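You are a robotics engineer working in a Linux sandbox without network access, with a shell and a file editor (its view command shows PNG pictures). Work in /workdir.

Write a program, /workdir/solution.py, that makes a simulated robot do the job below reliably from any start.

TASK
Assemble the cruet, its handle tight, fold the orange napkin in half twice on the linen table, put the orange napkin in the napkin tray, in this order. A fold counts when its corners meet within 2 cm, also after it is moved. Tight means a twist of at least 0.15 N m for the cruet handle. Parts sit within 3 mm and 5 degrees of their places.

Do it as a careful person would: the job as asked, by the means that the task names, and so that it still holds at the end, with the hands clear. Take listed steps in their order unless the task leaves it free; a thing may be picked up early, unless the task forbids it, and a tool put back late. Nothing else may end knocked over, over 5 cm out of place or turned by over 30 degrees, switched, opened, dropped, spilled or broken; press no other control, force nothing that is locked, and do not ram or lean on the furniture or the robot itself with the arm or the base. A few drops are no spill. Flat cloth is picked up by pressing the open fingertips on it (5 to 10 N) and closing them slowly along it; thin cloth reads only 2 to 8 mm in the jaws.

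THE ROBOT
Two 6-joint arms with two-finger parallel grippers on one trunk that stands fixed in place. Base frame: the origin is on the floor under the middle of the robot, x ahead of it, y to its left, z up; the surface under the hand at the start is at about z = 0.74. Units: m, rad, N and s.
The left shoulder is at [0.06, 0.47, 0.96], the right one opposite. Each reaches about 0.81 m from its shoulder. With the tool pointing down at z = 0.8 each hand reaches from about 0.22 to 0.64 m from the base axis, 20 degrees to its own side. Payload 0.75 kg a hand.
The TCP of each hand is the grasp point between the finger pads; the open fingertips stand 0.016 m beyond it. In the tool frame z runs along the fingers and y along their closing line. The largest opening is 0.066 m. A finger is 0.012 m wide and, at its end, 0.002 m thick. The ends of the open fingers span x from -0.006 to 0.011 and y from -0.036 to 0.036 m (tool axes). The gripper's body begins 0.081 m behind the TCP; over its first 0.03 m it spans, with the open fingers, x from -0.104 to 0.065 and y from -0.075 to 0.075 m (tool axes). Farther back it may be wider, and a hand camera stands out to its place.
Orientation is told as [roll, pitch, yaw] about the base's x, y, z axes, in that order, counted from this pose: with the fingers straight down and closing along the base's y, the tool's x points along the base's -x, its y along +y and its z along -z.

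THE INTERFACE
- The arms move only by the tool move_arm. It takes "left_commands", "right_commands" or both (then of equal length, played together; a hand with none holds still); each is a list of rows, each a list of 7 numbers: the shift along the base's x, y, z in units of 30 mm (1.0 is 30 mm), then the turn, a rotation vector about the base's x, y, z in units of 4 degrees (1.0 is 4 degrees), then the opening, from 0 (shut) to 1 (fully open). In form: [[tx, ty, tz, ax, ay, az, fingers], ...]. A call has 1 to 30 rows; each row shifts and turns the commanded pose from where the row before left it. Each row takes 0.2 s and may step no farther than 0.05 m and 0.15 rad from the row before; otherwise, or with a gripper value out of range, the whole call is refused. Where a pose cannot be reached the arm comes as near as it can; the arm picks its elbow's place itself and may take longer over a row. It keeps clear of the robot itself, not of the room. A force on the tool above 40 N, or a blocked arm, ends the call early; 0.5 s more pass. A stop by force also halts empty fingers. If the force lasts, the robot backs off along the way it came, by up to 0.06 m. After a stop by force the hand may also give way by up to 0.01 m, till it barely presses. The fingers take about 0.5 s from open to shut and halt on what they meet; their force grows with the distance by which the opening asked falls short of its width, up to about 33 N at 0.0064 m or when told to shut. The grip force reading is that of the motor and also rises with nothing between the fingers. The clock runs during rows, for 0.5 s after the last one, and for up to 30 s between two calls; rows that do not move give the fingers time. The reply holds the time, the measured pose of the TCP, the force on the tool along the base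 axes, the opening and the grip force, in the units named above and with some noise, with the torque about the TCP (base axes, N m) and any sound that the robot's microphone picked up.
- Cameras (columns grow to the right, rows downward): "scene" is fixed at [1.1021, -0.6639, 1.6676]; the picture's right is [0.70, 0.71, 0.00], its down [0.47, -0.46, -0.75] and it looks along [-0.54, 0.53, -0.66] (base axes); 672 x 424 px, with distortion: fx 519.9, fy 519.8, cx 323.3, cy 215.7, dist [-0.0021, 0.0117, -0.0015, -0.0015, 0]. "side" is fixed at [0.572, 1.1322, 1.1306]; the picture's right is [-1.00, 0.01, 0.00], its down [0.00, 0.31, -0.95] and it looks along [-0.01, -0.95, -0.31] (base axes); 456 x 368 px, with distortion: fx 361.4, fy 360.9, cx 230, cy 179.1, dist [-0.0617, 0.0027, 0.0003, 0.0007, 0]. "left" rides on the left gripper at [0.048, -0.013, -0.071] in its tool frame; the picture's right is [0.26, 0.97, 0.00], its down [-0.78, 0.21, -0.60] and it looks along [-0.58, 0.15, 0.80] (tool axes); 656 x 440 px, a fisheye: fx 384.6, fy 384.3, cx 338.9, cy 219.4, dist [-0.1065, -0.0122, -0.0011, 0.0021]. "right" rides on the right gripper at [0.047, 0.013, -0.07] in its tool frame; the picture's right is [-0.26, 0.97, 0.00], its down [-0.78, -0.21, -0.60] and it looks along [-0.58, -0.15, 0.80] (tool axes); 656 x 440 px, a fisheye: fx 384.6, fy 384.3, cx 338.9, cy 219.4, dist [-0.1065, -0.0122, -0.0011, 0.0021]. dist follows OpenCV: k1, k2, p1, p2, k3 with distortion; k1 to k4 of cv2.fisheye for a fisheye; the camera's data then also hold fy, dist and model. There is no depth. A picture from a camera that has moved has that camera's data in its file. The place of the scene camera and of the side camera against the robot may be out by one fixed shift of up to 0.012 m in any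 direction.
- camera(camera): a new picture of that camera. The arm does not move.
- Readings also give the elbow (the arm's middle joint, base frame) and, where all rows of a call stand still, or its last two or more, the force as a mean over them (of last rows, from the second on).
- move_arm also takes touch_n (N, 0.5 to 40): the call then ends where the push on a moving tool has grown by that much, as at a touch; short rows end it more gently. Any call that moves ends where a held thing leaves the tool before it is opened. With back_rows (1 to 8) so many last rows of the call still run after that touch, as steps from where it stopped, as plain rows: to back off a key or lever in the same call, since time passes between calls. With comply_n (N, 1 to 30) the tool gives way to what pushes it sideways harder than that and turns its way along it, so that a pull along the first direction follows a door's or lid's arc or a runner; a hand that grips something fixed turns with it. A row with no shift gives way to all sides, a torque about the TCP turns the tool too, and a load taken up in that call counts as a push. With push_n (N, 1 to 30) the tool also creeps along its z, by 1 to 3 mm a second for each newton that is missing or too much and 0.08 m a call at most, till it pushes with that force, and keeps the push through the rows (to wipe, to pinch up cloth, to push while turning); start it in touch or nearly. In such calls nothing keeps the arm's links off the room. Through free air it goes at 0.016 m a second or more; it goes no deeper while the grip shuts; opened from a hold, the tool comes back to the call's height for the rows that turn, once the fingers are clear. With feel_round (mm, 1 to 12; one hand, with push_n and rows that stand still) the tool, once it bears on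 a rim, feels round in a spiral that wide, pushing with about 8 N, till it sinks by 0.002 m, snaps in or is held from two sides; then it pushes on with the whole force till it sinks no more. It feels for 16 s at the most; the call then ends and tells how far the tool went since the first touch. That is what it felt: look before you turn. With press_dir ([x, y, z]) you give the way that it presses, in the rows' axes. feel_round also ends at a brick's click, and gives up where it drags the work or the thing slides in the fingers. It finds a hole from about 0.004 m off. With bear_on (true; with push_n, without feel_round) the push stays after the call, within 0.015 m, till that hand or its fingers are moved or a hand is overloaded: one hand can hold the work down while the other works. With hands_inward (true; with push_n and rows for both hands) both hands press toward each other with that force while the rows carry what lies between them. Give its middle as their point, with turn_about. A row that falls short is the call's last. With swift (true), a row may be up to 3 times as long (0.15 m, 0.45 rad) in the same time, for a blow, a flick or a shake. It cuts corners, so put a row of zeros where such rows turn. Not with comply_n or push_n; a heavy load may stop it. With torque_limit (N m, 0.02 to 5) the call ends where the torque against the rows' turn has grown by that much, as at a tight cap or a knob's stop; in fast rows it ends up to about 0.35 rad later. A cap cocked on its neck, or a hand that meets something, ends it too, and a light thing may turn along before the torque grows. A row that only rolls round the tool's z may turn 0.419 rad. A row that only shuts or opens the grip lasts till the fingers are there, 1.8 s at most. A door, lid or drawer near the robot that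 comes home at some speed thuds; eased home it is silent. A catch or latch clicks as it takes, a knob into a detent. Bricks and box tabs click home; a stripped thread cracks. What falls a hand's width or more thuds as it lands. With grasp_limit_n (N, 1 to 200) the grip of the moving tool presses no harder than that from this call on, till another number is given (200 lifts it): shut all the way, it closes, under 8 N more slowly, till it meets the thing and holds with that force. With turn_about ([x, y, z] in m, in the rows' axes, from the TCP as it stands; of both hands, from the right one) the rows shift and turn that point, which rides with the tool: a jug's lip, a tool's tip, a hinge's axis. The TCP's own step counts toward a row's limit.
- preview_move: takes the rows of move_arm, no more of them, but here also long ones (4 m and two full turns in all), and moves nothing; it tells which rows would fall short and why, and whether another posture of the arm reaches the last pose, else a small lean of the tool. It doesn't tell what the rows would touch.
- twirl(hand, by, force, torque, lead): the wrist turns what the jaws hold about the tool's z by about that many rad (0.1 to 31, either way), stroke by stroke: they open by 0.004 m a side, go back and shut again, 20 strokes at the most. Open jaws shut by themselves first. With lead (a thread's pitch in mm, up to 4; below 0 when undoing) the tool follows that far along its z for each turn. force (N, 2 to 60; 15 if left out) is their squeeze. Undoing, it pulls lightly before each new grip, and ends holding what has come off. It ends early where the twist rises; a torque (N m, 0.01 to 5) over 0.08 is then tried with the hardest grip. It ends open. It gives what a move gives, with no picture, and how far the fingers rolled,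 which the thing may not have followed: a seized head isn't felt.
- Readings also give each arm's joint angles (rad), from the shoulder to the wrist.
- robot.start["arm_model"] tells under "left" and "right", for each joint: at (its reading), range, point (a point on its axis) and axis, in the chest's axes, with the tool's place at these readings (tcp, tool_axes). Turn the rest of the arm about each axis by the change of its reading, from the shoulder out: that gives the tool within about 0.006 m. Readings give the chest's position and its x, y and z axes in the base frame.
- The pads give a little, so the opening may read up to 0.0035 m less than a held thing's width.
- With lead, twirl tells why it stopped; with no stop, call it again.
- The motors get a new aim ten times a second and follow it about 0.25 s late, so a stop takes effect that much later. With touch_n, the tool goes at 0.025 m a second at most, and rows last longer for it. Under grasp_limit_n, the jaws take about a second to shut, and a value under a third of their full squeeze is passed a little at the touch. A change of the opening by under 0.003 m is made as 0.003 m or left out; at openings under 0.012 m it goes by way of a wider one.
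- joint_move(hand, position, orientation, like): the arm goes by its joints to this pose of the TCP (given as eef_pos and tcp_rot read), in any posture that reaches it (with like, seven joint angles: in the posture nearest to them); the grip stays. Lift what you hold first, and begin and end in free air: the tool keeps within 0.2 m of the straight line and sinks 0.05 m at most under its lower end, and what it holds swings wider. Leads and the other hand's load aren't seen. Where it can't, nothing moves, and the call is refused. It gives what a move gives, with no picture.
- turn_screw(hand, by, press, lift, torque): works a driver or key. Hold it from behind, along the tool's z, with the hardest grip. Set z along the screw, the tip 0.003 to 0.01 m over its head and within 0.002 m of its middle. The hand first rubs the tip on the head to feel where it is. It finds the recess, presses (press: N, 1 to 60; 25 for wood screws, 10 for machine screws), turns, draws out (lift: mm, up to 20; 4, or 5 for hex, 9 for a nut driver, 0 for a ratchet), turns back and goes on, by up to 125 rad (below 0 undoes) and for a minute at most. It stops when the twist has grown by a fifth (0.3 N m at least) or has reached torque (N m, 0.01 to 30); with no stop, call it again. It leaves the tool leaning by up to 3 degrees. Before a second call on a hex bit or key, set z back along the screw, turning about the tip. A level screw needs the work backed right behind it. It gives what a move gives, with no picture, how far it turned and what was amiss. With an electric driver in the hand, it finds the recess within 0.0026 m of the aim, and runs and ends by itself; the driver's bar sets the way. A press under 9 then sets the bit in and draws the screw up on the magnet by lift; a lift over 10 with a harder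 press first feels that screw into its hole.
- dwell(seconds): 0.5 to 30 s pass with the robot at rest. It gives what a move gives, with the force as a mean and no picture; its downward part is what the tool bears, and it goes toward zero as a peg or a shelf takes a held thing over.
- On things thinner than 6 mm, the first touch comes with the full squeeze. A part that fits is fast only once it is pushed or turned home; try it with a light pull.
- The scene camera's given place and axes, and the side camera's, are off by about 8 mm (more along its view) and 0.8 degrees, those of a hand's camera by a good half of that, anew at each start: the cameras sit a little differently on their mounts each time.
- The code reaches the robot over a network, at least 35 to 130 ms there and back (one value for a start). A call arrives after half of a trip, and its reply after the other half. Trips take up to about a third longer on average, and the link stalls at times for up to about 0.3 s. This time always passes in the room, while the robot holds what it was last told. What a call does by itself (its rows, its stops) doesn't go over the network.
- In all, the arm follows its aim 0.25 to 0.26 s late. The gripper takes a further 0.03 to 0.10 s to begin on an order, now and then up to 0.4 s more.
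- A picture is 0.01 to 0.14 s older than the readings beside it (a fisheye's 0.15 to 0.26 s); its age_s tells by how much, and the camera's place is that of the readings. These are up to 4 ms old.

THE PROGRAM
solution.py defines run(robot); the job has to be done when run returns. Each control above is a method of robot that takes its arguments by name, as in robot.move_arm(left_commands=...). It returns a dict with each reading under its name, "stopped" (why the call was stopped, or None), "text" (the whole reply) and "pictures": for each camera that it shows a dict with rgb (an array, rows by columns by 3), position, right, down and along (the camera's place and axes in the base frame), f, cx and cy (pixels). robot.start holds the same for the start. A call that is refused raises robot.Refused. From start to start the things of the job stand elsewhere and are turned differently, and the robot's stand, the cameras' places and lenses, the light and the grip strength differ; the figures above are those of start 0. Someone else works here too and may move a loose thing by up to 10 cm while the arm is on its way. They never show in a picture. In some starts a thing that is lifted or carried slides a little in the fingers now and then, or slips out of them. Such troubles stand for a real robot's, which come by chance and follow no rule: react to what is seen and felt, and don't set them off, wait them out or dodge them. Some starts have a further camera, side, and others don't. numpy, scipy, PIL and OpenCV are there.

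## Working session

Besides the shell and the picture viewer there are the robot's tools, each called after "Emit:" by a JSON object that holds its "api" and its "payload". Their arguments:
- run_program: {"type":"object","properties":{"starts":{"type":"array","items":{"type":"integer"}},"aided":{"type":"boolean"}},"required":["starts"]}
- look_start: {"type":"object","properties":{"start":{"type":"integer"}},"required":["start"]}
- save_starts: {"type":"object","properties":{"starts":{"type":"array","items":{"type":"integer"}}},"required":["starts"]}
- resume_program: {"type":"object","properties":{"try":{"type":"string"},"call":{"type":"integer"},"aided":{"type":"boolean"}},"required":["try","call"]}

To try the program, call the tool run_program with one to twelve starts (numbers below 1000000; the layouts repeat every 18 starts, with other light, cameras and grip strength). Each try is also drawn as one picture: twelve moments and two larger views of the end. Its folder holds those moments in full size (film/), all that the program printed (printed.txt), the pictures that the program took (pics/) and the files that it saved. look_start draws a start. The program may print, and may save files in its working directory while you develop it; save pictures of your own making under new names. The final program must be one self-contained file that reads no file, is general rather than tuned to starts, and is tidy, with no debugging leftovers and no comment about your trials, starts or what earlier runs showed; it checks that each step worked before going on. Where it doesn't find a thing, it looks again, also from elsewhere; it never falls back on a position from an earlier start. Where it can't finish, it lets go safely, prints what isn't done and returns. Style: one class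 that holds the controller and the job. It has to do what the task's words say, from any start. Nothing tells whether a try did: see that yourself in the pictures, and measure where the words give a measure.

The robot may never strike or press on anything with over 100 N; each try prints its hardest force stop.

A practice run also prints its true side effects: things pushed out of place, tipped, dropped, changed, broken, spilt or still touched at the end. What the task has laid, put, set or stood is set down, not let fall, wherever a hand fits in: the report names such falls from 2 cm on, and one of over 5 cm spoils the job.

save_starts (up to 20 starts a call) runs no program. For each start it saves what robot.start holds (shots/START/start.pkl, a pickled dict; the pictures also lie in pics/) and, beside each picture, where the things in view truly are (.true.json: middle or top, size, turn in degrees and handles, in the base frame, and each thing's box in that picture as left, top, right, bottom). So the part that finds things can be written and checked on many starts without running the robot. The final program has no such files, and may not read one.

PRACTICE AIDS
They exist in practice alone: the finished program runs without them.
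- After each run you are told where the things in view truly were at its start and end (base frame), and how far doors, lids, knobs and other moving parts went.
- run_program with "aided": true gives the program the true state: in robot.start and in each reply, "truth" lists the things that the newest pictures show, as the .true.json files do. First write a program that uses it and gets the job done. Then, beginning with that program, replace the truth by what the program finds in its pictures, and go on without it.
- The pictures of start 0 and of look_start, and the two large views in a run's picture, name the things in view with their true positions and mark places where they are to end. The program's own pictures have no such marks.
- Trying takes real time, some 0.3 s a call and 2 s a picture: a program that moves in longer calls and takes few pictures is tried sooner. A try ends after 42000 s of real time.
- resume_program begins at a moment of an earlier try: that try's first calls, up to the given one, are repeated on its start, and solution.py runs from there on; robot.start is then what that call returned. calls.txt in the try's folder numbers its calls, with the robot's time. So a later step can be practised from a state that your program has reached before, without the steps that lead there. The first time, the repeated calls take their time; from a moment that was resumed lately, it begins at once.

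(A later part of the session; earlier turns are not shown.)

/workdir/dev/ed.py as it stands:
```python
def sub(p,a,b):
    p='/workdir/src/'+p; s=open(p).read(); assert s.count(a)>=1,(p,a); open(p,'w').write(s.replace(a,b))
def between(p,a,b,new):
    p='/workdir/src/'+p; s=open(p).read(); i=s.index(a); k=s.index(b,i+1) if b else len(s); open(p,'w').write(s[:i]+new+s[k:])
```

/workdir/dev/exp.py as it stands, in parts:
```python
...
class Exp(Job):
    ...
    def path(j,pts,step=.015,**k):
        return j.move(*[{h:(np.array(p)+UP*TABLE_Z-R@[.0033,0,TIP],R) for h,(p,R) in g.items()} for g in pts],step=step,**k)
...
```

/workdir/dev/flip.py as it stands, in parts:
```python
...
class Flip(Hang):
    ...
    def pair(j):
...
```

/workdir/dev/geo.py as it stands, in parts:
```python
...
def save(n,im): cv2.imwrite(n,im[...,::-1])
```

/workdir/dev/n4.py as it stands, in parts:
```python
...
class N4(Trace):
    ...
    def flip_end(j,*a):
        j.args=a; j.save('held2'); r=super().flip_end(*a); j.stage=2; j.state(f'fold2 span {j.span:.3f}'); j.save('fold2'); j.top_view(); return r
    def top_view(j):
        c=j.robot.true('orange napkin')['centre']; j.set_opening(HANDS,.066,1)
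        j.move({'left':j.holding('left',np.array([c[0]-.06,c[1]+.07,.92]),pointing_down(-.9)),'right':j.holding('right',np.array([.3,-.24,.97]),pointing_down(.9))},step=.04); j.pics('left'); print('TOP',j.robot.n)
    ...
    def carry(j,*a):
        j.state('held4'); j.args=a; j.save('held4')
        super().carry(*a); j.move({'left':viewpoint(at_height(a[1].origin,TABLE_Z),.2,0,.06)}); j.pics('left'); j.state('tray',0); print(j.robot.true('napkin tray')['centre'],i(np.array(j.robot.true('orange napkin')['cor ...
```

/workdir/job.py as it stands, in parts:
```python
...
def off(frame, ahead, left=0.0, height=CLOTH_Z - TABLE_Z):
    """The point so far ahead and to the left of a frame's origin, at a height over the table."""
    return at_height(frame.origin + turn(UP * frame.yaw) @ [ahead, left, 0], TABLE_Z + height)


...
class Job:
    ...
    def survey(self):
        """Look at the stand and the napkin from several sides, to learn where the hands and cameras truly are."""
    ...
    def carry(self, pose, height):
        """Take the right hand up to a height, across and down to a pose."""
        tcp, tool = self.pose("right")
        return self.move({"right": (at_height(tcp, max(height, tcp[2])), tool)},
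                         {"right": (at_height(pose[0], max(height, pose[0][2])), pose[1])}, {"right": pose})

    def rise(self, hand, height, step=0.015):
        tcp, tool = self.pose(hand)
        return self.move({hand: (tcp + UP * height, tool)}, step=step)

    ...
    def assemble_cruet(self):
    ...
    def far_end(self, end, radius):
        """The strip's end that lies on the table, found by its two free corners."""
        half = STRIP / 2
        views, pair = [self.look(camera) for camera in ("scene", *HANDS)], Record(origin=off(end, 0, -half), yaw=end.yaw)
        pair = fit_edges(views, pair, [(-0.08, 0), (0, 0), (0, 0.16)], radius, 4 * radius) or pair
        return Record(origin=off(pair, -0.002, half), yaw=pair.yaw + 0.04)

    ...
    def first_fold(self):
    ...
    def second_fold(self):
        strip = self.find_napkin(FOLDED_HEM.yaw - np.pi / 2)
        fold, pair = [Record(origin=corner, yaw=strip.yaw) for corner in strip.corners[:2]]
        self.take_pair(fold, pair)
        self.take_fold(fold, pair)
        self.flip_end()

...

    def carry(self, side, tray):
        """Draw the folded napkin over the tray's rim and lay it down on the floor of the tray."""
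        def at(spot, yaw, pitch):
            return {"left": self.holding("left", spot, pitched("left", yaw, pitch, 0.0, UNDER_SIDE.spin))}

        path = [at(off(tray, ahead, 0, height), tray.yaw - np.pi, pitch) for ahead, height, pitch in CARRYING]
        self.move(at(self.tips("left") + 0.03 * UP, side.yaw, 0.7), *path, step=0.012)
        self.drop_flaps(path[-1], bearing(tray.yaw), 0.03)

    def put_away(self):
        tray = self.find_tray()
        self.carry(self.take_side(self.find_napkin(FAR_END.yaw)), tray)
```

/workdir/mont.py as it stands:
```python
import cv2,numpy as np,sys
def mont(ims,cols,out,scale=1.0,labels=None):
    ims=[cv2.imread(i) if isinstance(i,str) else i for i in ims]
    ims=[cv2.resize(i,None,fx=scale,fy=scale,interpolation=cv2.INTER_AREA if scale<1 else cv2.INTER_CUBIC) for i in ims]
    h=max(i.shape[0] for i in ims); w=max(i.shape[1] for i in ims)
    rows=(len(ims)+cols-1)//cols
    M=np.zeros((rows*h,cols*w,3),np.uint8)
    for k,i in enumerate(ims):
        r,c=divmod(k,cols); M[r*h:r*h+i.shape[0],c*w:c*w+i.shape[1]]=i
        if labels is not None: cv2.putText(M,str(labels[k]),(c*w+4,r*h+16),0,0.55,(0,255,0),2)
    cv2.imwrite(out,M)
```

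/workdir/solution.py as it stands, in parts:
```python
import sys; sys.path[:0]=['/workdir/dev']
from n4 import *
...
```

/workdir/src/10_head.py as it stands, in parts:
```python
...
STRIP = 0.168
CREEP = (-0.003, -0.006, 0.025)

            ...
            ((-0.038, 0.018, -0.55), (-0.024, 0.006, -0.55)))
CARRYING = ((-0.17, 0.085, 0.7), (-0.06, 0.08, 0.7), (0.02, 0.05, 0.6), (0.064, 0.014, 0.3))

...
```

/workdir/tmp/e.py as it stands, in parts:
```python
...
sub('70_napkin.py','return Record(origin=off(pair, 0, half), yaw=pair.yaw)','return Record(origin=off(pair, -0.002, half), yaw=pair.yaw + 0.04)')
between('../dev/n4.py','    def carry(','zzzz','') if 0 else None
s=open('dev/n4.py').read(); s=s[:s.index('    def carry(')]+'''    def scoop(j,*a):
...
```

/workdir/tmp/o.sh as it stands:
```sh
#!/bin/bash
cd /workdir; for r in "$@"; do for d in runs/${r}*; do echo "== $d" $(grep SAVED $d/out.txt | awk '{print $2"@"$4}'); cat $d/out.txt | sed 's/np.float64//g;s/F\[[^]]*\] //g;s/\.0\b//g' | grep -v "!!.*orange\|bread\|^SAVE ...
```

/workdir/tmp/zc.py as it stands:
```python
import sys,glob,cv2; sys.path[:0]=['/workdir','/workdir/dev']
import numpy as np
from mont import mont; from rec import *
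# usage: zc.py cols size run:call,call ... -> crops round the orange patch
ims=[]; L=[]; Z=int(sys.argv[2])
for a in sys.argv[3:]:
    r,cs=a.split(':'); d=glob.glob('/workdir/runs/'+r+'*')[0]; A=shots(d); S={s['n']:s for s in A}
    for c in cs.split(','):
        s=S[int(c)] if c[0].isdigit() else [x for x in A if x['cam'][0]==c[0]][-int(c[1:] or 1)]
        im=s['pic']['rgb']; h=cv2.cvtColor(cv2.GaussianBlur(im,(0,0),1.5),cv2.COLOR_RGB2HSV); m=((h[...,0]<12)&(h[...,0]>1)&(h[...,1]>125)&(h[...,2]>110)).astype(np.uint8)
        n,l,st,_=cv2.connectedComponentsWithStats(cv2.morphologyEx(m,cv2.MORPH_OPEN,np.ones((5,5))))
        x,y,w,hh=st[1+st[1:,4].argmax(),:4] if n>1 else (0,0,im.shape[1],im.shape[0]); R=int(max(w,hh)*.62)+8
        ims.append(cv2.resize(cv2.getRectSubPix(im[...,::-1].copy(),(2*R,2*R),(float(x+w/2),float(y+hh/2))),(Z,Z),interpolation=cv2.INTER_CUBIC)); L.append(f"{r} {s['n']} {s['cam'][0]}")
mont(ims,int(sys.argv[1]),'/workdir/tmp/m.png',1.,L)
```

```bash
cd /workdir && tmp/o.sh 120 121
```

```text
== runs/120_start0 pair@114 held2@129 fold2@146 held4@179
[116] drop w[24,19] l  at[10,118,41] [[337,33,2],[342,32,1]]
[120] fit 1.13 moved [-24,-17] 275 true
pic 123
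pic 126
[127] margin 26 moved 0 tip [22,-26,6]
[128] hold w[29,19] l 
[132] hold w[27,19] l  r 0[17,-1,-33] 3[15,-1,-34]
[137] fit 1.21 moved [11,18] 14 true 1[-2,2] 2[3,1]
[141] fit 1.21 moved [-3,1] -54 true 1[-1,1] 2[4,0]
[143] drop w[29,19] r 0[16,-2,-36] 3[16,-2,-37] at[-27,36,12] l  at[-28,137,10] [[7,2,2],[12,1,1]]
[146] ## fold2 span 0.107 3-2[-5,3] 0-2[-2,6] 1-2[-4,1] z [5,2,1,5] gap 7 top 30
TOP 149
[152] tray 0.72 [439,309,770] 89 ('[445,320,755]', -90)
[156] found [[362,70],[356,-104],[516,-122],[534,50]] size [197,181] yaw -0.12 fill 0.91 err [1]
[162] hold w[656,29] r 
[163] ## held3 3-2[-4,3] 0-2[-1,5] 1-2[-4,1] z [4,2,1,5] gap 6 top 33
pic 168
pic 171
[172] margin 26 moved -46 tip [29,-87,5]
[173] hold w[30,27] l 
[175] drop w[30,27] r  at[-108,121,17] 
[179] ## held4 3-2[-3,5] 0-2[-2,7] 1-2[-4,1] z [4,2,1,5] gap 8 top 35
[182] drop w[30,494] l  at[-153,463,14] 
[187] ## tray 3-2[-3,9] 0-2[0,11] 1-2[-3,4] z [9,7,6,9] gap 11 top 29
[0.445, 0.32, 0.755] [[-78,-69,-8],[89,-67,-24],[78,111,-24],[-82,105,-22]]
== runs/121_start9 pair@125 held2@146 fold2@165 held4@199
[127] drop w[81,20] l  at[13,124,38] [[341,17,2],[343,17,1]]
[131] fit 1.09 moved [-23,-19] 225 true
pic 134
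pic 137
[144] margin 22 moved 0 tip [22,-22,2]
[145] hold w[20,20] l 
[151] hold w[20,20] l  r 0[17,4,-32] 3[17,5,-32]
[156] fit 0.90 moved [18,-8] -28 true 1[-4,2] 2[-3,2]
[160] fit 1.05 moved [1,2] 0 true 1[-4,1] 2[-3,0]
[162] drop w[20,20] r 0[17,-2,-30] 3[17,-1,-32] at[-27,26,6] l  at[-31,145,8] [[0,1,2],[0,1,1]]
[165] ## fold2 span 0.124 3-2[-8,-5] 0-2[-5,-4] 1-2[0,1] z [3,2,1,4] gap 10 top 17
TOP 168
[171] tray 0.88 [445,313,770] 89 ('[445,320,755]', -90)
[175] found [[346,42],[338,-132],[512,-148],[524,28]] size [188,185] yaw -0.06 fill 0.96 err [2]
[182] hold w[659,94] r 
[183] ## held3 3-2[-9,-3] 0-2[-6,-4] 1-2[0,1] z [3,2,1,4] gap 10 top 26
pic 188
pic 191
[192] margin 22 moved -35 tip [29,-86,5]
[193] hold w[22,25] l 
[195] drop w[22,25] r  at[-126,119,22] 
[199] ## held4 3-2[-13,6] 0-2[-9,6] 1-2[0,0] z [3,2,1,4] gap 15 top 33
[202] drop w[22,500] l  at[-150,496,14] 
[207] ## tray 3-2[-16,6] 0-2[-9,7] 1-2[-1,1] z [8,7,6,9] gap 17 top 22
[0.445, 0.32, 0.755] [[88,-80,-24],[95,96,-24],[-79,104,-14],[-89,-72,-24]]
```

```bash
cd /workdir && cp src/70_napkin.py tmp/70_v121.py && cp src/10_head.py tmp/10_v121.py
python3 tmp/zc.py 6 250 120:120,122,125,149,167,170,186 121:131,133,136,168,187,190,206
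```

```text
(no output)
```

View /workdir/tmp/m.png

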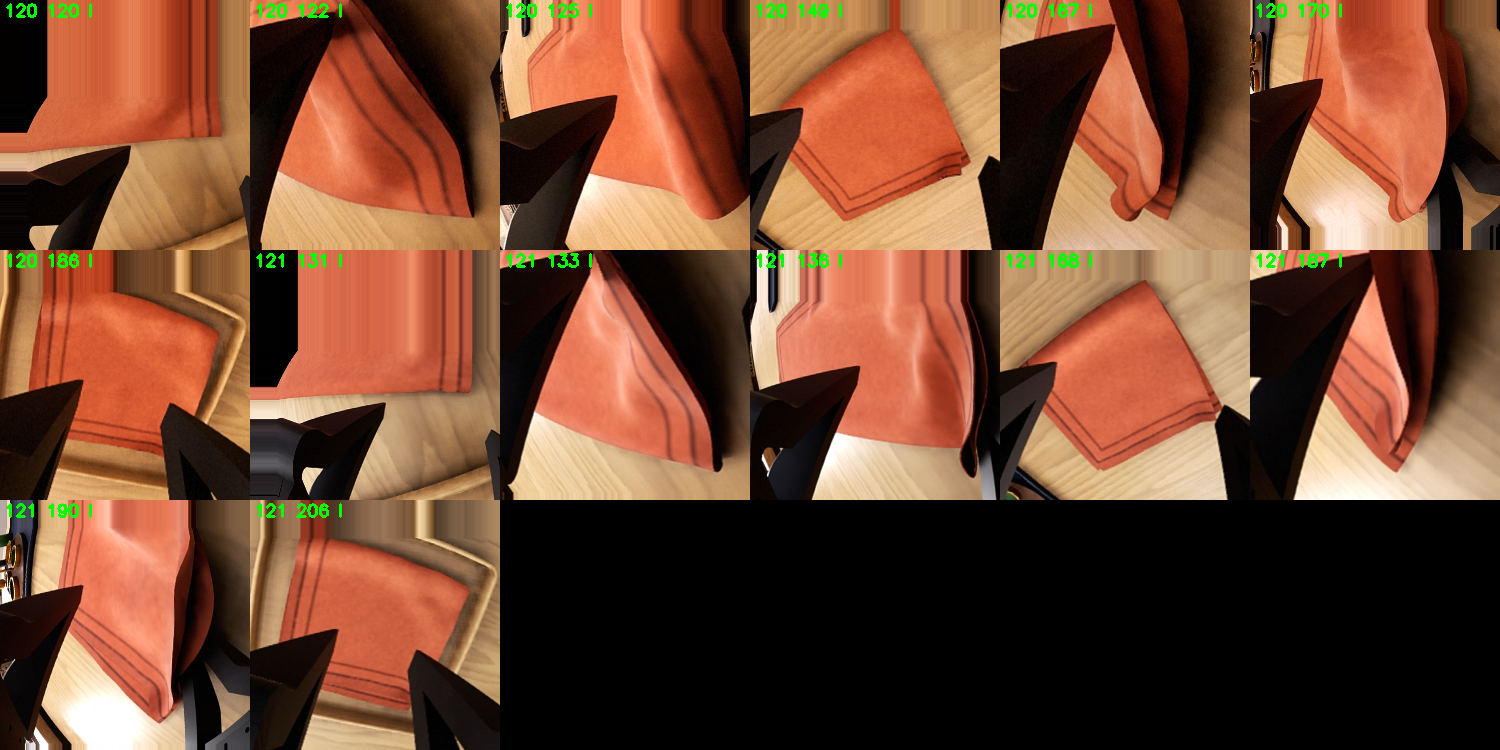

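```bash
cd /workdir && cat src/45_survey.py src/50_cruet.py dev/tr.py rep.sh build.sh
```

```text
    def find_stand(self, spread):
        """Look for the cruet stand from where the right hand is, then from above the right half of the table."""
        for spot in (None, (0.42, -0.35), (0.3, -0.25), (0.3, -0.5), (0.55, -0.45), (0.52, -0.2)):
            if spot:
                self.move({"right": (at_height(spot, TABLE_Z + 0.27), FINGERS_DOWN)}, step=0.04)
            view = self.look("right")
            fit = self.search_stand(view, view.place + 0.13 * bearing(heading(view.axes[:, 2])), spread)
            if fit.support > 0.6:
                return fit
        raise Unfinished("the cruet stand is not to be seen")

    def sight_marks(self, camera, stand, corners):
        """Take a picture and note the napkin's corners and the stand's rings in it."""
        view, marks = self.look(camera), {}
        for index, corner in enumerate(corners):
            corner = cloth_corner(view, corner, inward_ways(corners, index), 0.07)
            if corner is not None:
                marks[index] = corner
        if norm(view.place - stand) < 0.33:
            fit = self.search_stand(view, stand, ROUGH)
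            if fit.support > 0.6 and fit.count > 250:
                for name in POTS:
                    ray = fit.place + fit.axes @ at_height(PARTS[name].seat, RING_Z) - view.place
                    marks[name] = view.place + ray * (TRAY_Z + RING_Z - view.place[2]) / ray[2]
        self.note_marks(view, marks)

    def survey(self):
        """Look at the stand and the napkin from several sides, to learn where the hands and cameras truly are."""
        for hand in HANDS:
            self.reset_aim(hand)
        uncalibrated = set(HANDS)
        for _ in range(3):
            self.sightings, self.marks = [], {}
            stand, corners = self.find_stand(ROUGH).place, (cloth_outline([self.look("scene")], 0.0) or self.find_napkin()).corners
            near, left, right = (corners[0] + corners[1]) / 2, (corners[0] + corners[3]) / 2, corners[1:3].mean(0)
            self.sight_marks("scene", stand, corners)
            for stations in (((near, 0.23, 0.0, 0.02), (stand, 0.14, 0.0, 0.05)),
                             ((corners[0], 0.12, -0.8, 0.05), (stand, 0.14, -1.2, 0.05)),
                             ((left, 0.23, -1.57, 0.04), (stand, 0.14, 1.2, 0.05)),
                             ((corners[3], 0.12, -0.8, 0.08), (right, 0.23, 1.57, 0.04)),
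                             ((left, 0.2, 0.0, 0.17), (corners[1], 0.16, 0.8, 0.05)),
                             ((corners[0], 0.25, -0.8, 0.02), (stand, 0.22, 0.2, 0.15))):
                self.move({hand: viewpoint(*station) for hand, station in zip(HANDS, stations)}, step=0.04)
                uncalibrated = {hand for hand in sorted(uncalibrated) if self.calibrate_camera(hand) < 0.85}
                for hand in HANDS:
                    self.sight_marks(hand, stand, corners)
            if self.calibrate_arms() > 0.9 and all(name in self.marks for name in POTS):
                return
        raise Unfinished("the cameras' views do not agree")

    # ---- Assembling the cruet ----

    def carry(self, pose, height):
        """Take the right hand up to a height, across and down to a pose."""
        tcp, tool = self.pose("right")
        return self.move({"right": (at_height(tcp, max(height, tcp[2])), tool)},
                         {"right": (at_height(pose[0], max(height, pose[0][2])), pose[1])}, {"right": pose})

    def rise(self, hand, height, step=0.015):
        tcp, tool = self.pose(hand)
        return self.move({hand: (tcp + UP * height, tool)}, step=step)

    def holds(self, name):
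        return abs(self.width("right") + 0.0015 - 2 * PARTS[name].radius) < 0.0035

    def held_pose(self):
        tcp, tool = self.pose("right")
        return tcp + tool @ self.held[0], tool @ self.held[1]

    def clear_yaw(self, name, foot):
        """The yaw at which open fingers round a part keep farthest from all else."""
        tall = [solid for solid in self.solids(name) if solid[5] > foot[2] + PARTS[name].grip_z - 0.004]

        def room(yaw):
            spots = foot + np.outer([-0.05, -0.036, 0.036, 0.05], bearing(yaw + np.pi / 2))
            gaps = [norm(spots[:, :2] - (x, y)).min() - outer for x, y, _, outer, _, _ in tall]
            return min(gaps + [0.022]) - 0.002 * abs(yaw - 0.3)

        return max(np.radians(np.arange(-75, 110, 5)), key=room)

    def take_stock(self, wanted):
        """Look over the cruet tray from one side after another for the wanted parts; returns those not seen."""
        fits = {name: NO_MATCH for name in PARTS if name not in self.seated}
        former = {name: self.places.pop(name) for name in fits if name in self.places}
        for yaw, back in ((0.0, 0.12), (0.0, 0.21), (-1.4, 0.1), (1.4, 0.13), (0.0, 0.0), (0.8, -0.03), (-0.9, -0.03)):
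            self.carry(viewpoint(self.stand[0], 0.27, yaw, back), CLEAR_Z + 0.06)
            view = self.look("right")
            self.sight_stand(view)
            for name in [name for name in fits if name not in self.places]:
                fits[name] = max(fits[name], self.best_match(view, name), key=lambda fit: fit.merit)
                if fits[name].merit >= SURE:
                    self.places[name] = fits[name].place
            if all(name in self.places for name in wanted):
                break
        self.places = {**former, **self.places, **{name: fit.place for name, fit in fits.items() if fit.merit > LIKELY}}
        return [name for name in wanted if fits[name].merit <= LIKELY]

    def hover_over(self, name):
        """Bring the open fingers over a part, following it if it was moved; returns whether they are over it."""
        part = PARTS[name]
        self.arms["right"].opening = min(OPENING, 2 * part.radius + 0.022)
        for _ in range(4):
            foot = self.places[name]
            height = max(CLEAR_Z, foot[2] + part.height + 0.013) + TIP
            self.carry((at_height(foot, height), pointing_down(self.clear_yaw(name, foot))), height + 0.01)
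            if not self.sight_part(self.look("right"), name):
                self.take_stock([name])
            elif norm(self.places[name] - foot) < 0.006:
                return True
        return False

    def pick(self, name):
        """Grip a standing part; returns whether it is in the fingers."""
        if not self.hover_over(name):
            return False
        foot, axes = self.places[name], pointing_down(heading(-self.pose("right")[1][:, 0]))
        if self.move({"right": (foot + UP * (PARTS[name].grip_z + TIP), axes)}, step=0.006, touch_n=12):
            return False
        if not self.sight_part(self.look("right"), name) or norm(self.places[name] - foot) > 0.005:
            return False
        tcp, tool = self.pose("right")
        self.held = (self.places[name] - tcp) @ tool * [1, 0, 1], turn([0, np.arctan2(*tool[2, [0, 2]]), 0])
        self.set_opening(["right"], 0, rows=4)
        self.handled.add(name)
        return self.holds(name)

    def holding_at(self, name, foot):
        """The tool pose that holds the part upright with its foot at a place."""
        axes = pointing_down(self.clear_yaw(name, at_height(foot, min(foot[2], self.seat(name)[2]))))
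        axes = turn(np.cross(axes @ self.held[1][:, 2], UP)) @ axes
        return foot - axes @ self.held[0], axes

    def wiggle(self, hand, radius):
        """Lead the fingertips round in a small spiral by the wrist, whose joints stick least."""
        arm = self.arms[hand]
        aim = inverse(arm.read, arm.aim, self.angles(hand)) - arm.senses * FRICTION * [0, 0, 0, 1, 1, 0]
        spiral = [(radius * t / 0.27 + 0.003) * np.array([0, 0, 0, np.cos(14 * t), np.sin(14 * t), 0])
                  for t in np.linspace(0.2, 1, 16)]
        self.send({hand: [forward(arm.read, aim + offset)[:2] for offset in spiral + [0, 0]]})

    def sink_to(self, z):
        """Lower the held part's foot to a height, wiggling it if it catches; returns whether it got there."""
        self.lower("right", self.held_pose()[0][2] - z)
        if self.held_pose()[0][2] > z + 0.002:
            self.wiggle("right", 0.0025)
        return self.held_pose()[0][2] < z + 0.002

    def insert(self, name):
        """Carry the held part to the stand and lower it into its seat; returns whether it is down."""
        mouth = RING_Z if name in POTS else ROD_Z
        bottom = THREAD_Z if name == "handle" else PARTS[name].seat[2]
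        height = CLEAR_Z + 0.008
        for _ in range(10):
            seat = self.seat(name)
            pose = self.holding_at(name, at_height(seat, height))
            self.carry(pose, pose[0][2])
            view = self.look("right")
            if not self.holds(name) or not self.sight_held(view, name):
                return False
            if not self.sight_stand(view):
                self.rise("right", 0.08)
                self.places.pop(name)
                self.note_stand(self.find_stand(STANDING))
            level = self.stand[0][2] + mouth
            if norm(self.seat(name) - seat) > 0.006:
                height = CLEAR_Z + 0.008
            elif height > level + 0.014:
                height = level + 0.011
            else:
                self.settle("right", self.holding_at(name, at_height(self.seat(name), level + 0.004)), self.held[0])
                if self.holds(name) and self.sink_to(level - 0.007):
                    level = self.stand[0][2] + bottom
                    self.lower("right", self.held_pose()[0][2] - level + 0.002, step=0.004, touch_n=14)
                    if self.held_pose()[0][2] < level + 0.003:
                        return True
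        return False

    def put_back(self, name, foot):
        """Stand the held part where it was taken from."""
        self.carry(self.holding_at(name, foot + 0.015 * UP), CLEAR_Z + self.held[0][2])
        self.lower("right", 0.02, touch_n=6)

    def release(self, name):
        if self.holds(name):
            self.places[name] = self.held_pose()[0]
        self.relax("right")
        self.set_opening(["right"], 2 * PARTS[name].radius + 0.014, rows=4)
        self.rise("right", max(CLEAR_Z + TIP - self.pose("right")[0][2], 0.045))

    def sits(self, name):
        """Look whether a part stands upright in its seat."""
        view = self.look("right")
        if not (self.sight_stand(view) and self.sight_part(view, name)) and self.take_stock([name]):
            raise Unfinished(f"the {name} is not to be seen standing")
        return norm((self.places[name] - self.seat(name)) * [1, 1, 0.4]) < 0.0028

    def fit_part(self, name):
        for _ in range(6):
            picked = self.pick(name)
            origin = self.places[name]
            if picked and not self.insert(name) and self.holds(name):
                self.put_back(name, origin)
            self.release(name)
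            if self.sits(name):
                self.seated.add(name)
                return
        raise Unfinished(f"the {name} is not in its place on the stand")

    def twist(self):
        return self.reading["right_wrist_torque"][2]

    def tighten(self):
        """Screw the handle down stroke by stroke, bearing on it so that the stand doesn't turn along."""
        handle, idle = PARTS["handle"], []
        for _ in range(10):
            self.roll("right", -STROKE / 2 - self.angles("right")[5], 0.145)
            idle.append(abs(self.twist()))
            self.sight_stand(self.look("right"))
            pose = self.seat("handle") + UP * (handle.grip_z + TIP + 0.003), pointing_down(heading(-self.pose("right")[1][:, 0]))
            self.carry(pose, pose[0][2])
            self.settle("right", pose, np.zeros(3))
            self.set_opening(["right"], 0, rows=4)
            self.lower("right", 0.003)
            tight = False
            if self.holds("handle") and self.roll("right", STROKE, 0.1, torque_limit=0.15):
                self.rise("right", -0.003)
                twists = []
                while len(twists) < 7 and not tight:
                    self.roll("right", 0.035, 0.02)
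                    twists.append(self.twist() - np.mean(idle))
                    tight = len(twists) > 2 and np.mean(twists[-3:]) > TIGHT
                    if twists[-1] < TIGHT:
                        self.lower("right", 0.0015)
            self.relax("right")
            self.set_opening(["right"], 2 * handle.radius + 0.012, rows=4)
            if tight:
                self.rise("right", 0.05)
                return
        raise Unfinished("the handle does not get tight")

    def assemble_cruet(self):
        self.note_stand(self.find_stand(STANDING))
        missing = self.take_stock(PARTS)
        if missing:
            raise Unfinished("not to be seen: " + ", ".join(missing))
        for name in ("column", "pepper", "salt", "oregano", "mustard", "handle"):
            self.fit_part(name)
        self.tighten()

"""Exp with a trace of the job's steps (out.txt) and of true movements of things"""
from exp import *
import job,traceback,time
FULL=dict(column='cruet column',handle='cruet handle',mustard='mustard pot',oregano='oregano pot',pepper='pepper pot',salt='salt pot',stand='cruet stand')
def mm(v): return '('+' '.join(f'{x*1000:.1f}' for x in v)+')'
def short(x):
    if isinstance(x,(bool,np.bool_,str,int)) or x is None: return str(x)[:70]
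    if isinstance(x,(float,np.floating)): return f'{x:.3f}'
    if isinstance(x,np.ndarray) and x.shape==(3,): return mm(x)
    if isinstance(x,Record) and hasattr(x,'support'): return f'fit{mm(x.place)} s{x.support:.2f} n{x.count} c{getattr(x,"colour",0):.2f}'
    return ''
class Trace(Exp):
    last={}; depth=0
    def rel(s,n):
        a,b=s.robot.true(FULL[n]),s.robot.true(FULL['stand'])
        if not(a and b): return ''
        f=lambda t:at_height(t['centre'],t['foot_top_z'][0])
        return f"true{mm(f(a)-f(b)-turn(UP*np.radians(b['yaw']+90))@PARTS[n].seat)} tilt{a['tilt']}"
    def watch(s):
        for t in s.robot.truth or []:
            if 'centre' in t:
                c=np.array(t['centre']); o=s.last.get(t['name'])
                if o is None or norm(c-o[0])>.012 or abs(t.get('tilt',0)-o[1])>4:
                    if o is not None and (t['name'] not in s.busy or abs(t.get('tilt',0)-o[1])>4): print(f'  !! [{s.robot.n}]',t['name'],mm(o[0]),'->',mm(c),t.get('yaw'),'tilt',t.get('tilt'))
                    s.last[t['name']]=c,t.get('tilt',0)
    busy=()
    def play(s,*a,**k):
        r=super().play(*a,**k)
        extra=[x for x in s.reading['text'].split('\n') if not x.startswith(('left_','right_','chest','t:','left joints allow','right joints allow','stop'))]
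        if r or extra: print(f'  ** [{s.robot.n}]',(r or '')[:110],*extra)
        s.watch(); return r
    def look(s,c):
        v=super().look(c); s.watch(); return v
    def search_part(s,*a):
        s.lastfit=super().search_part(*a); return s.lastfit
def traced(name,extra=None,save=False):
    def f(s,*a,**k):
        n0=s.robot.n
        if save: s.save(f'{name}{n0}')
        if name=='insert': s.busy=(FULL[a[0]],)
        r=getattr(super(Trace,s),name)(*a,**k)
        if name=='sits': s.busy=()
        print(f'[{n0}-{s.robot.n}]',name,*filter(None,map(short,a)),'->',short(r),extra(s,*a) if extra else ''); return r
    setattr(Trace,name,f)
traced('pick',lambda s,n:f'w{s.width("right")} {short(s.lastfit)}'); traced('insert',lambda s,n:mm(s.held_pose()[0]-s.seat(n))); traced('put_back'); traced('wiggle'); traced('take_stock')
traced('sight_held',lambda s,v,n:f'held{mm(s.held[0])} pitch{np.degrees(s.held[1][0,2]):.1f} seen{mm(s.held_pose()[0]-s.seat(n))} {s.rel(n)}')
traced('sits',lambda s,n:f'seen{mm(s.places[n]-s.seat(n))} {s.rel(n)}')
traced('twist'); traced('tighten',lambda s:(s.look('right') and 0,s.rel('handle'),[(t['centre'],t['yaw']) for t in map(s.robot.true,('cruet handle','cruet stand')) if t]),save=True)
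traced('fit_part',save=True)
#!/bin/bash
# rep.sh RUN : short report
cd /workdir; for d in runs/$1*; do echo == $d; grep -v 'SAVED\|sight_held.*True\|fit_part\|insert.*True\|pick.*True\|sits.*True\|^calib 1.0\|torque grew' $d/out.txt | grep -v "^  File\|^    \|^Traceback" | cut -c1-170 | head -${2:-14} | awk '/twist/{printf "%s ",$4; next}{print}'; done
#!/bin/bash
cd /workdir; cat src/*.py > job.py; python3 -c "import ast;ast.parse(open('job.py').read())"
python3 dev/lint.py
```

```bash
cd /workdir && python3 - <<'E'
import sys; sys.path[:0]=['dev']
from ed import *
sub('70_napkin.py','def carry(self, side, tray)','def lay_in_tray(self, side, tray)')
sub('70_napkin.py','self.carry(self.take_side','self.lay_in_tray(self.take_side')
sub('70_napkin.py','off(pair, -0.002, half), yaw=pair.yaw + 0.04','off(pair, 0.003, half - 0.003), yaw=pair.yaw + 0.01')
sub('10_head.py','CREEP = (-0.003, -0.006, 0.025)','CREEP = (-0.003, -0.009, 0.025)')
sub('10_head.py','(0.064, 0.014, 0.3)','(0.06, 0.014, 0.3)')
s=open('dev/n4.py').read().replace('def carry(','def lay_in_tray(').replace('super().carry(','super().lay_in_tray(').replace("; j.top_view()","")
open('dev/n4.py','w').write(s)
E
./build.sh; grep -o "def [a-z_]*" job.py | sort | uniq -d
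cat > tmp/whole.py <<'E'
import sys; sys.path[:0]=['/workdir/dev']
from n4 import *
def run(robot):
    j=N4(robot); j.survey(); j.save('survey')
    try: j.assemble_cruet()
    except Unfinished as e: print('FAIL',e); j.rise('right',.1)
    j.save('cruet')
    try: j.first_fold(); j.second_fold(); j.put_away()
    except Unfinished as e: print('FAIL',e)
E
cp tmp/whole.py solution.py
cat > tmp/s.sh <<'E'
#!/bin/bash
# very short report
cd /workdir; for r in "$@"; do for d in runs/${r}*; do echo "== $d" $(grep SAVED $d/out.txt | grep -v "fit_part\|tighten" | awk '{print $2"@"$4}'); grep "##\|FAIL\|\*\*\|!!\|False\|NO FIT\|Error" $d/out.txt | grep -v "!!.*orange\|bread\|torque grew\|held3\|${SKIP:-zzzz}" | sed "s/\.0\b//g;s/ hand out of reach, approached as far as the arm can/ OOR/;s/out of reach, approached as far as the arm can/OOR/" | cut -c1-130; done; done
E
chmod +x tmp/s.sh
```

```text
def at
```

Emit:
{"api": "run_program", "payload": {"starts": [2,4,11,12,15,16], "aided": true}}

```text
start 2: the program ran to its end; ended at 515 s after 312 calls; force stops 0; side effects: none; picture: runs/122_start2/film.png
truly, at the start (base frame, m): salt pot middle [0.355, -0.272, 0.775], turned -90.0 degrees; pepper pot middle [0.355, -0.342, 0.775], turned -90.0 degrees; oregano pot middle [0.433, -0.45, 0.775], turned -90.0 degrees; mustard pot middle [0.352, -0.418, 0.775], turned -90.0 degrees; cruet column middle [0.5, -0.45, 0.771], turned -90.0 degrees; cruet handle middle [0.55, -0.42, 0.764], turned -90.0 degrees; orange napkin middle [0.46, -0.042, 0.741], its own corners [[0.285, 0.139, 0.741], [0.283, -0.217, 0.741], [0.634, -0.219, 0.741], [0.637, 0.128, 0.741]], 97% lying open; linen table top [0.545, -0.02, 0.74], turned -90.0 degrees;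 napkin tray top [0.445, 0.32, 0.745], turned -90.0 degrees; cruet tray middle [0.445, -0.36, 0.746], turned -90.0 degrees; cruet stand middle [0.489, -0.324, 0.783], turned -90.0 degrees; napkin tray middle [0.445, 0.32, 0.755], turned -90.0 degrees
truly, at the end (base frame, m): salt pot middle [0.52, -0.352, 0.79], turned -149.0 degrees; pepper pot middle [0.523, -0.29, 0.787], turned -110.0 degrees; oregano pot middle [0.433, -0.45, 0.775], turned -90.0 degrees; mustard pot middle [0.352, -0.418, 0.775], turned -90.0 degrees; cruet column middle [0.49, -0.324, 0.783], turned -97.0 degrees; cruet handle middle [0.55, -0.42, 0.764], turned -90.0 degrees; orange napkin middle [0.438, 0.331, 0.748], its own corners [[0.519, 0.251, 0.748], [0.527, 0.246, 0.746], [0.525, 0.243, 0.746], [0.516, 0.25, 0.749]], 26% lying open; linen table top [0.545, -0.02, 0.74], turned -90.0 degrees; napkin tray top [0.445, 0.32, 0.745], turned -90.0 degrees; napkin tray middle [0.445, 0.32, 0.755], turned -90.0 degrees; cruet stand middle [0.491, -0.324, 0.783], turned -89.0 degrees; cruet tray middle [0.445, -0.36, 0.746], turned -90.0 degrees

start 4: the program ran to its end; ended at 548 s after 324 calls; force stops 0; side effects: dinner napkin is still touched; picture: runs/122_start4/film.png
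truly, at the start (base frame, m): salt pot middle [0.355, -0.272, 0.775], turned -90.0 degrees; pepper pot middle [0.355, -0.342, 0.775], turned -90.0 degrees; oregano pot middle [0.433, -0.45, 0.775], turned -90.0 degrees; mustard pot middle [0.352, -0.418, 0.775], turned -90.0 degrees; cruet column middle [0.5, -0.45, 0.771], turned -90.0 degrees; cruet handle middle [0.55, -0.42, 0.764], turned -90.0 degrees; orange napkin middle [0.414, -0.021, 0.741], its own corners [[0.21, 0.126, 0.741], [0.27, -0.225, 0.741], [0.616, -0.164, 0.741], [0.558, 0.178, 0.741]], 98% lying open; linen table top [0.545, -0.02, 0.74], turned -90.0 degrees; napkin tray top [0.445, 0.32, 0.745], turned -90.0 degrees; cruet tray middle [0.445, -0.36, 0.746], turned -90.0 degrees; cruet stand middle [0.489, -0.324, 0.783], turned -90.0 degrees; napkin tray middle [0.445, 0.32, 0.755], turned -90.0 degrees
truly, at the end (base frame, m): salt pot middle [0.526, -0.352, 0.787], turned -149.0 degrees; pepper pot middle [0.525, -0.286, 0.787], turned -115.0 degrees; oregano pot middle [0.46, -0.287, 0.787], turned -104.0 degrees; mustard pot middle [0.46, -0.353, 0.787], turned -65.0 degrees; cruet column middle [0.493, -0.319, 0.783], turned -98.0 degrees; cruet handle middle [0.493, -0.32, 0.831], turned -44.0 degrees; orange napkin middle [0.537, 0.03, 0.755], its own corners [[0.42, 0.131, 0.78], [0.662, -0.065, 0.741], [0.598, -0.166, 0.741], [0.349, 0.081, 0.741]], 45% lying open; linen table top [0.545, -0.02, 0.74], turned -90.0 degrees; napkin tray top [0.44, 0.335, 0.745], turned -88.0 degrees; napkin tray middle [0.44, 0.335, 0.755], turned -88.0 degrees; cruet stand middle [0.493, -0.32, 0.783], turned -90.0 degrees

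start 11: the program ran to its end; ended at 666 s after 375 calls; force stops 0; side effects: none; picture: runs/122_start11/film.png
truly, at the start (base frame, m): salt pot middle [0.405, -0.272, 0.775], turned -90.0 degrees; pepper pot middle [0.405, -0.342, 0.775], turned -90.0 degrees; oregano pot middle [0.483, -0.45, 0.775], turned -90.0 degrees; mustard pot middle [0.402, -0.418, 0.775], turned -90.0 degrees; cruet column middle [0.55, -0.45, 0.771], turned -90.0 degrees; cruet handle middle [0.6, -0.42, 0.764], turned -90.0 degrees; orange napkin middle [0.471, -0.011, 0.741], its own corners [[0.311, 0.183, 0.741], [0.28, -0.171, 0.741], [0.63, -0.201, 0.741], [0.661, 0.145, 0.741]], 98% lying open; linen table top [0.595, -0.02, 0.74], turned -90.0 degrees; napkin tray top [0.495, 0.32, 0.745], turned -90.0 degrees; cruet tray middle [0.495, -0.36, 0.746], turned -90.0 degrees; cruet stand middle [0.539, -0.324, 0.783], turned -90.0 degrees; napkin tray middle [0.495, 0.32, 0.755], turned -90.0 degrees
truly, at the end (base frame, m): salt pot middle [0.57, -0.364, 0.787], turned -152.0 degrees; pepper pot middle [0.573, -0.298, 0.787], turned -112.0 degrees; oregano pot middle [0.507, -0.295, 0.787], turned -107.0 degrees; mustard pot middle [0.504, -0.362, 0.787], turned -64.0 degrees; cruet column middle [0.538, -0.329, 0.783], turned -97.0 degrees; cruet handle middle [0.539, -0.33, 0.831], turned -62.0 degrees; orange napkin middle [0.487, 0.341, 0.749], its own corners [[0.569, 0.258, 0.749], [0.574, 0.242, 0.746], [0.573, 0.238, 0.746], [0.464, 0.393, 0.751]], 27% lying open; linen table top [0.595, -0.02, 0.74], turned -90.0 degrees; napkin tray top [0.495, 0.32, 0.745], turned -90.0 degrees; napkin tray middle [0.495, 0.32, 0.755], turned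 -90.0 degrees; cruet tray middle [0.496, -0.361, 0.746], turned -90.0 degrees; cruet stand middle [0.539, -0.33, 0.783], turned -92.0 degrees

start 12: the program ran to its end; ended at 537 s after 304 calls; force stops 0; side effects: dinner napkin is still touched; picture: runs/122_start12/film.png
truly, at the start (base frame, m): salt pot middle [0.355, -0.272, 0.775], turned -90.0 degrees; pepper pot middle [0.355, -0.342, 0.775], turned -90.0 degrees; oregano pot middle [0.433, -0.45, 0.775], turned -90.0 degrees; mustard pot middle [0.352, -0.418, 0.775], turned -90.0 degrees; cruet column middle [0.5, -0.45, 0.771], turned -90.0 degrees; cruet handle middle [0.55, -0.42, 0.764], turned -90.0 degrees; orange napkin middle [0.491, -0.001, 0.741], its own corners [[0.323, 0.186, 0.741], [0.307, -0.169, 0.741], [0.658, -0.184, 0.741], [0.674, 0.162, 0.741]], 98% lying open; linen table top [0.545, -0.02, 0.74], turned -90.0 degrees; napkin tray top [0.445, 0.32, 0.745], turned -90.0 degrees; cruet tray middle [0.445, -0.36, 0.746], turned -90.0 degrees; cruet stand middle [0.489, -0.324, 0.783], turned -90.0 degrees; napkin tray middle [0.445, 0.32, 0.755], turned -90.0 degrees
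truly, at the end (base frame, m): salt pot middle [0.52, -0.363, 0.787], turned -154.0 degrees; pepper pot middle [0.525, -0.296, 0.787], turned -114.0 degrees; oregano pot middle [0.459, -0.292, 0.787], turned -106.0 degrees; mustard pot middle [0.454, -0.359, 0.787], turned -69.0 degrees; cruet column middle [0.489, -0.327, 0.783], turned -102.0 degrees; cruet handle middle [0.489, -0.327, 0.831], turned -62.0 degrees; orange napkin middle [0.529, -0.053, 0.75], its own corners [[0.353, -0.011, 0.742], [0.647, -0.204, 0.743], [0.639, -0.211, 0.741], [0.347, -0.013, 0.741]], 45% lying open; linen table top [0.545, -0.02, 0.74], turned -90.0 degrees; napkin tray top [0.445, 0.32, 0.745], turned -90.0 degrees; napkin tray middle [0.445, 0.32, 0.755], turned -90.0 degrees; cruet stand middle [0.489, -0.327, 0.783], turned -94.0 degrees; cruet tray middle [0.445, -0.36, 0.746], turned -90.0 degrees

start 15: the program ran to its end; ended at 483 s after 278 calls; force stops 0; side effects: dinner napkin is still touched; picture: runs/122_start15/film.png
truly, at the start (base frame, m): salt pot middle [0.355, -0.272, 0.775], turned -90.0 degrees; pepper pot middle [0.355, -0.342, 0.775], turned -90.0 degrees; oregano pot middle [0.433, -0.45, 0.775], turned -90.0 degrees; mustard pot middle [0.352, -0.418, 0.775], turned -90.0 degrees; cruet column middle [0.5, -0.45, 0.771], turned -90.0 degrees; cruet handle middle [0.55, -0.42, 0.764], turned -90.0 degrees; orange napkin middle [0.427, -0.006, 0.741], its own corners [[0.242, 0.166, 0.741], [0.259, -0.19, 0.741], [0.61, -0.173, 0.741], [0.594, 0.173, 0.741]], 98% lying open; linen table top [0.545, -0.02, 0.74], turned -90.0 degrees; napkin tray top [0.445, 0.32, 0.745], turned -90.0 degrees; cruet tray middle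 [0.445, -0.36, 0.746], turned -90.0 degrees; cruet stand middle [0.489, -0.324, 0.783], turned -90.0 degrees; napkin tray middle [0.445, 0.32, 0.755], turned -90.0 degrees
truly, at the end (base frame, m): salt pot middle [0.518, -0.355, 0.787], turned -154.0 degrees; pepper pot middle [0.522, -0.289, 0.787], turned -114.0 degrees; oregano pot middle [0.456, -0.286, 0.787], turned -109.0 degrees; mustard pot middle [0.453, -0.352, 0.787], turned -68.0 degrees; cruet column middle [0.487, -0.321, 0.783], turned -98.0 degrees; cruet handle middle [0.487, -0.321, 0.831], turned -62.0 degrees; orange napkin middle [0.469, -0.006, 0.75], its own corners [[0.321, 0.168, 0.741], [0.295, -0.114, 0.747], [0.604, -0.206, 0.741], [0.64, 0.148, 0.741]], 84% lying open; linen table top [0.545, -0.02, 0.74], turned -90.0 degrees; napkin tray top [0.445, 0.32, 0.745], turned -90.0 degrees; cruet stand middle [0.487, -0.321, 0.783], turned -94.0 degrees; cruet tray middle [0.445, -0.359, 0.746], turned -90.0 degrees; napkin tray middle [0.445, 0.32, 0.755], turned -90.0 degrees

start 16: the program ran to its end; ended at 566 s after 320 calls; force stops 0; side effects: dinner napkin is still touched; picture: runs/122_start16/film.png
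truly, at the start (base frame, m): salt pot middle [0.355, -0.272, 0.775], turned -90.0 degrees; pepper pot middle [0.355, -0.342, 0.775], turned -90.0 degrees; oregano pot middle [0.433, -0.45, 0.775], turned -90.0 degrees; mustard pot middle [0.352, -0.418, 0.775], turned -90.0 degrees; cruet column middle [0.5, -0.45, 0.771], turned -90.0 degrees; cruet handle middle [0.55, -0.42, 0.764], turned -90.0 degrees; orange napkin middle [0.471, -0.002, 0.741], its own corners [[0.286, 0.169, 0.741], [0.304, -0.187, 0.741], [0.654, -0.169, 0.741], [0.638, 0.178, 0.741]], 97% lying open; linen table top [0.545, -0.02, 0.74], turned -90.0 degrees; napkin tray top [0.445, 0.32, 0.745], turned -90.0 degrees; cruet tray middle [0.445, -0.36, 0.746], turned -90.0 degrees; cruet stand middle [0.489, -0.324, 0.783], turned -90.0 degrees; napkin tray middle [0.445, 0.32, 0.755], turned -90.0 degrees
truly, at the end (base frame, m): salt pot middle [0.524, -0.364, 0.787], turned -153.0 degrees; pepper pot middle [0.529, -0.298, 0.787], turned -109.0 degrees; oregano pot middle [0.463, -0.293, 0.787], turned -109.0 degrees; mustard pot middle [0.458, -0.359, 0.787], turned -66.0 degrees; cruet column middle [0.493, -0.328, 0.783], turned -103.0 degrees; cruet handle middle [0.493, -0.328, 0.831], turned -55.0 degrees; orange napkin middle [0.519, -0.044, 0.754], its own corners [[0.33, -0.018, 0.741], [0.628, -0.209, 0.741], [0.633, -0.195, 0.741], [0.337, -0.002, 0.741]], 46% lying open; linen table top [0.545, -0.02, 0.74], turned -90.0 degrees; napkin tray top [0.445, 0.32, 0.745], turned -90.0 degrees; napkin tray middle [0.445, 0.32, 0.755], turned -90.0 degrees; cruet stand middle [0.493, -0.328, 0.783], turned -94.0 degrees; cruet tray middle [0.446, -0.361, 0.746], turned -90.0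 degrees
```

```bash
cd /workdir; tmp/s.sh 122
```

```text
== runs/122_start11 survey@30 cruet@224 take@246 two@272 hang@280 fold1@293 pair@314 held2@325 fold2@340 held4@367
  !! [191] cruet handle (536 -323 844) -> (538 -327 832) -90 tilt 0
[293] ## fold1 0-3[-16,-18] 1-2[9,-13] z [2,1,1,1] gap 24 top 15
[340] ## fold2 span 0.100 3-2[-89,150] 0-2[-2,-1] 1-2[2,1] z [3,1,1,6] gap 175 top 30
[367] ## held4 3-2[-76,167] 0-2[0,19] 1-2[2,1] z [4,1,1,22] gap 185 top 42
[375] ## tray 3-2[-109,155] 0-2[-4,20] 1-2[1,4] z [9,6,6,11] gap 190 top 33
== runs/122_start12 survey@25 cruet@214 take@235 two@260 hang@268 fold1@281
  ** [273] OOR: row 8 (row 8: joint 2 at its end (1 is at the shoulder); short right OOR: row 8 (row 8: joint 2 at its end (1 is a
[281] ## fold1 0-3[-6,-11] 1-2[11,-3] z [1,3,1,1] gap 12 top 13
FAIL the napkin is not in the fingers
== runs/122_start15 survey@33 cruet@244 take@264
  ** [277] OOR: row 5 (row 5: the arm would meet the robot's body; short by 0. right OOR: row 5 (row 5: the arm would meet the rob
FAIL the napkin is not in the fingers
== runs/122_start16 survey@25 cruet@227 take@247 two@276 hang@286 fold1@299
  !! [219] cruet handle (489 -325 843) -> (491 -328 831) -52 tilt 0
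  ** [291] OOR: row 5 (row 5: joint 2 at its end (1 is at the shoulder); short right OOR: row 5 (row 5: joint 2 at its end (1 is a
[299] ## fold1 0-3[-21,-7] 1-2[-15,-4] z [1,1,1,1] gap 22 top 15
FAIL the napkin is not in the fingers
== runs/122_start2 survey@28 cruet@157 take@175 two@202 hang@212 fold1@225 pair@246 held2@259 fold2@276 held4@304
  !! [94] salt pot (520 -356 809) -> (523 -355 797) -149 tilt 10
  !! [102] salt pot (522 -356 798) -> (520 -352 790) -149 tilt 17
[103-104] sits salt -> False seen(-7.8 8.4 0.8) true(-4.9 4.7 -1) tilt17
[104-108] pick salt -> False w0.0536 fit(523.4 -352.1 753.7) s0.62 n141 c0.00
[111-112] sits salt -> False seen(-7.7 7.8 -0.2) true(-4.9 4.7 -1) tilt17
[112-116] pick salt -> False w0.0536 fit(524.3 -352.8 752.5) s0.62 n142 c0.00
[119-120] sits salt -> False seen(-7.7 8.5 1.3) true(-4.9 4.7 -1) tilt17
[120-124] pick salt -> False w0.0536 fit(517.5 -356.1 753.1) s0.61 n144 c0.00
[127-128] sits salt -> False seen(-7.7 8.1 0.5) true(-4.9 4.7 -1) tilt17
[128-132] pick salt -> False w0.0536 fit(523.7 -352.4 753) s0.60 n141 c0.00
[135-136] sits salt -> False seen(-7.7 8.9 1.3) true(-4.9 4.7 -1) tilt17
[136-140] pick salt -> False w0.0536 fit(517 -343.1 765) s0.65 n157 c0.00
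[143-156] sits salt -> False seen(-4.6 2.9 0.5) true(-4.9 4.7 -1) tilt17
FAIL the salt is not in its place on the stand
[225] ## fold1 0-3[-7,-10] 1-2[7,-6] z [1,1,1,1] gap 13 top 11
[276] ## fold2 span 0.116 3-2[-6,2] 0-2[-5,3] 1-2[2,5] z [3,1,1,4] gap 9 top 23
[304] ## held4 3-2[-6,9] 0-2[-5,9] 1-2[2,4] z [3,1,1,4] gap 11 top 33
[312] ## tray 3-2[-9,7] 0-2[-6,8] 1-2[2,3] z [8,6,6,9] gap 12 top 23
== runs/122_start4 survey@27 cruet@226 take@247 two@275 hang@286 fold1@299
  ** [291] OOR: row 8 (row 8: joint 2 at its end (1 is at the shoulder); short right OOR: row 8 (row 8: joint 2 at its end (1 is a
  ** [295] OOR: row 1 (row 1: joint 2 at its end (1 is at the shoulder); short right OOR: row 1 (row 1: joint 2 at its end (1 is a
[299] ## fold1 0-3[108,-9] 1-2[117,28] z [2,1,1,1] gap 120 top 42
  !! [308] napkin tray (445 320 755) -> (440 333 755) -89 tilt 0
FAIL the napkin is not in the fingers
```

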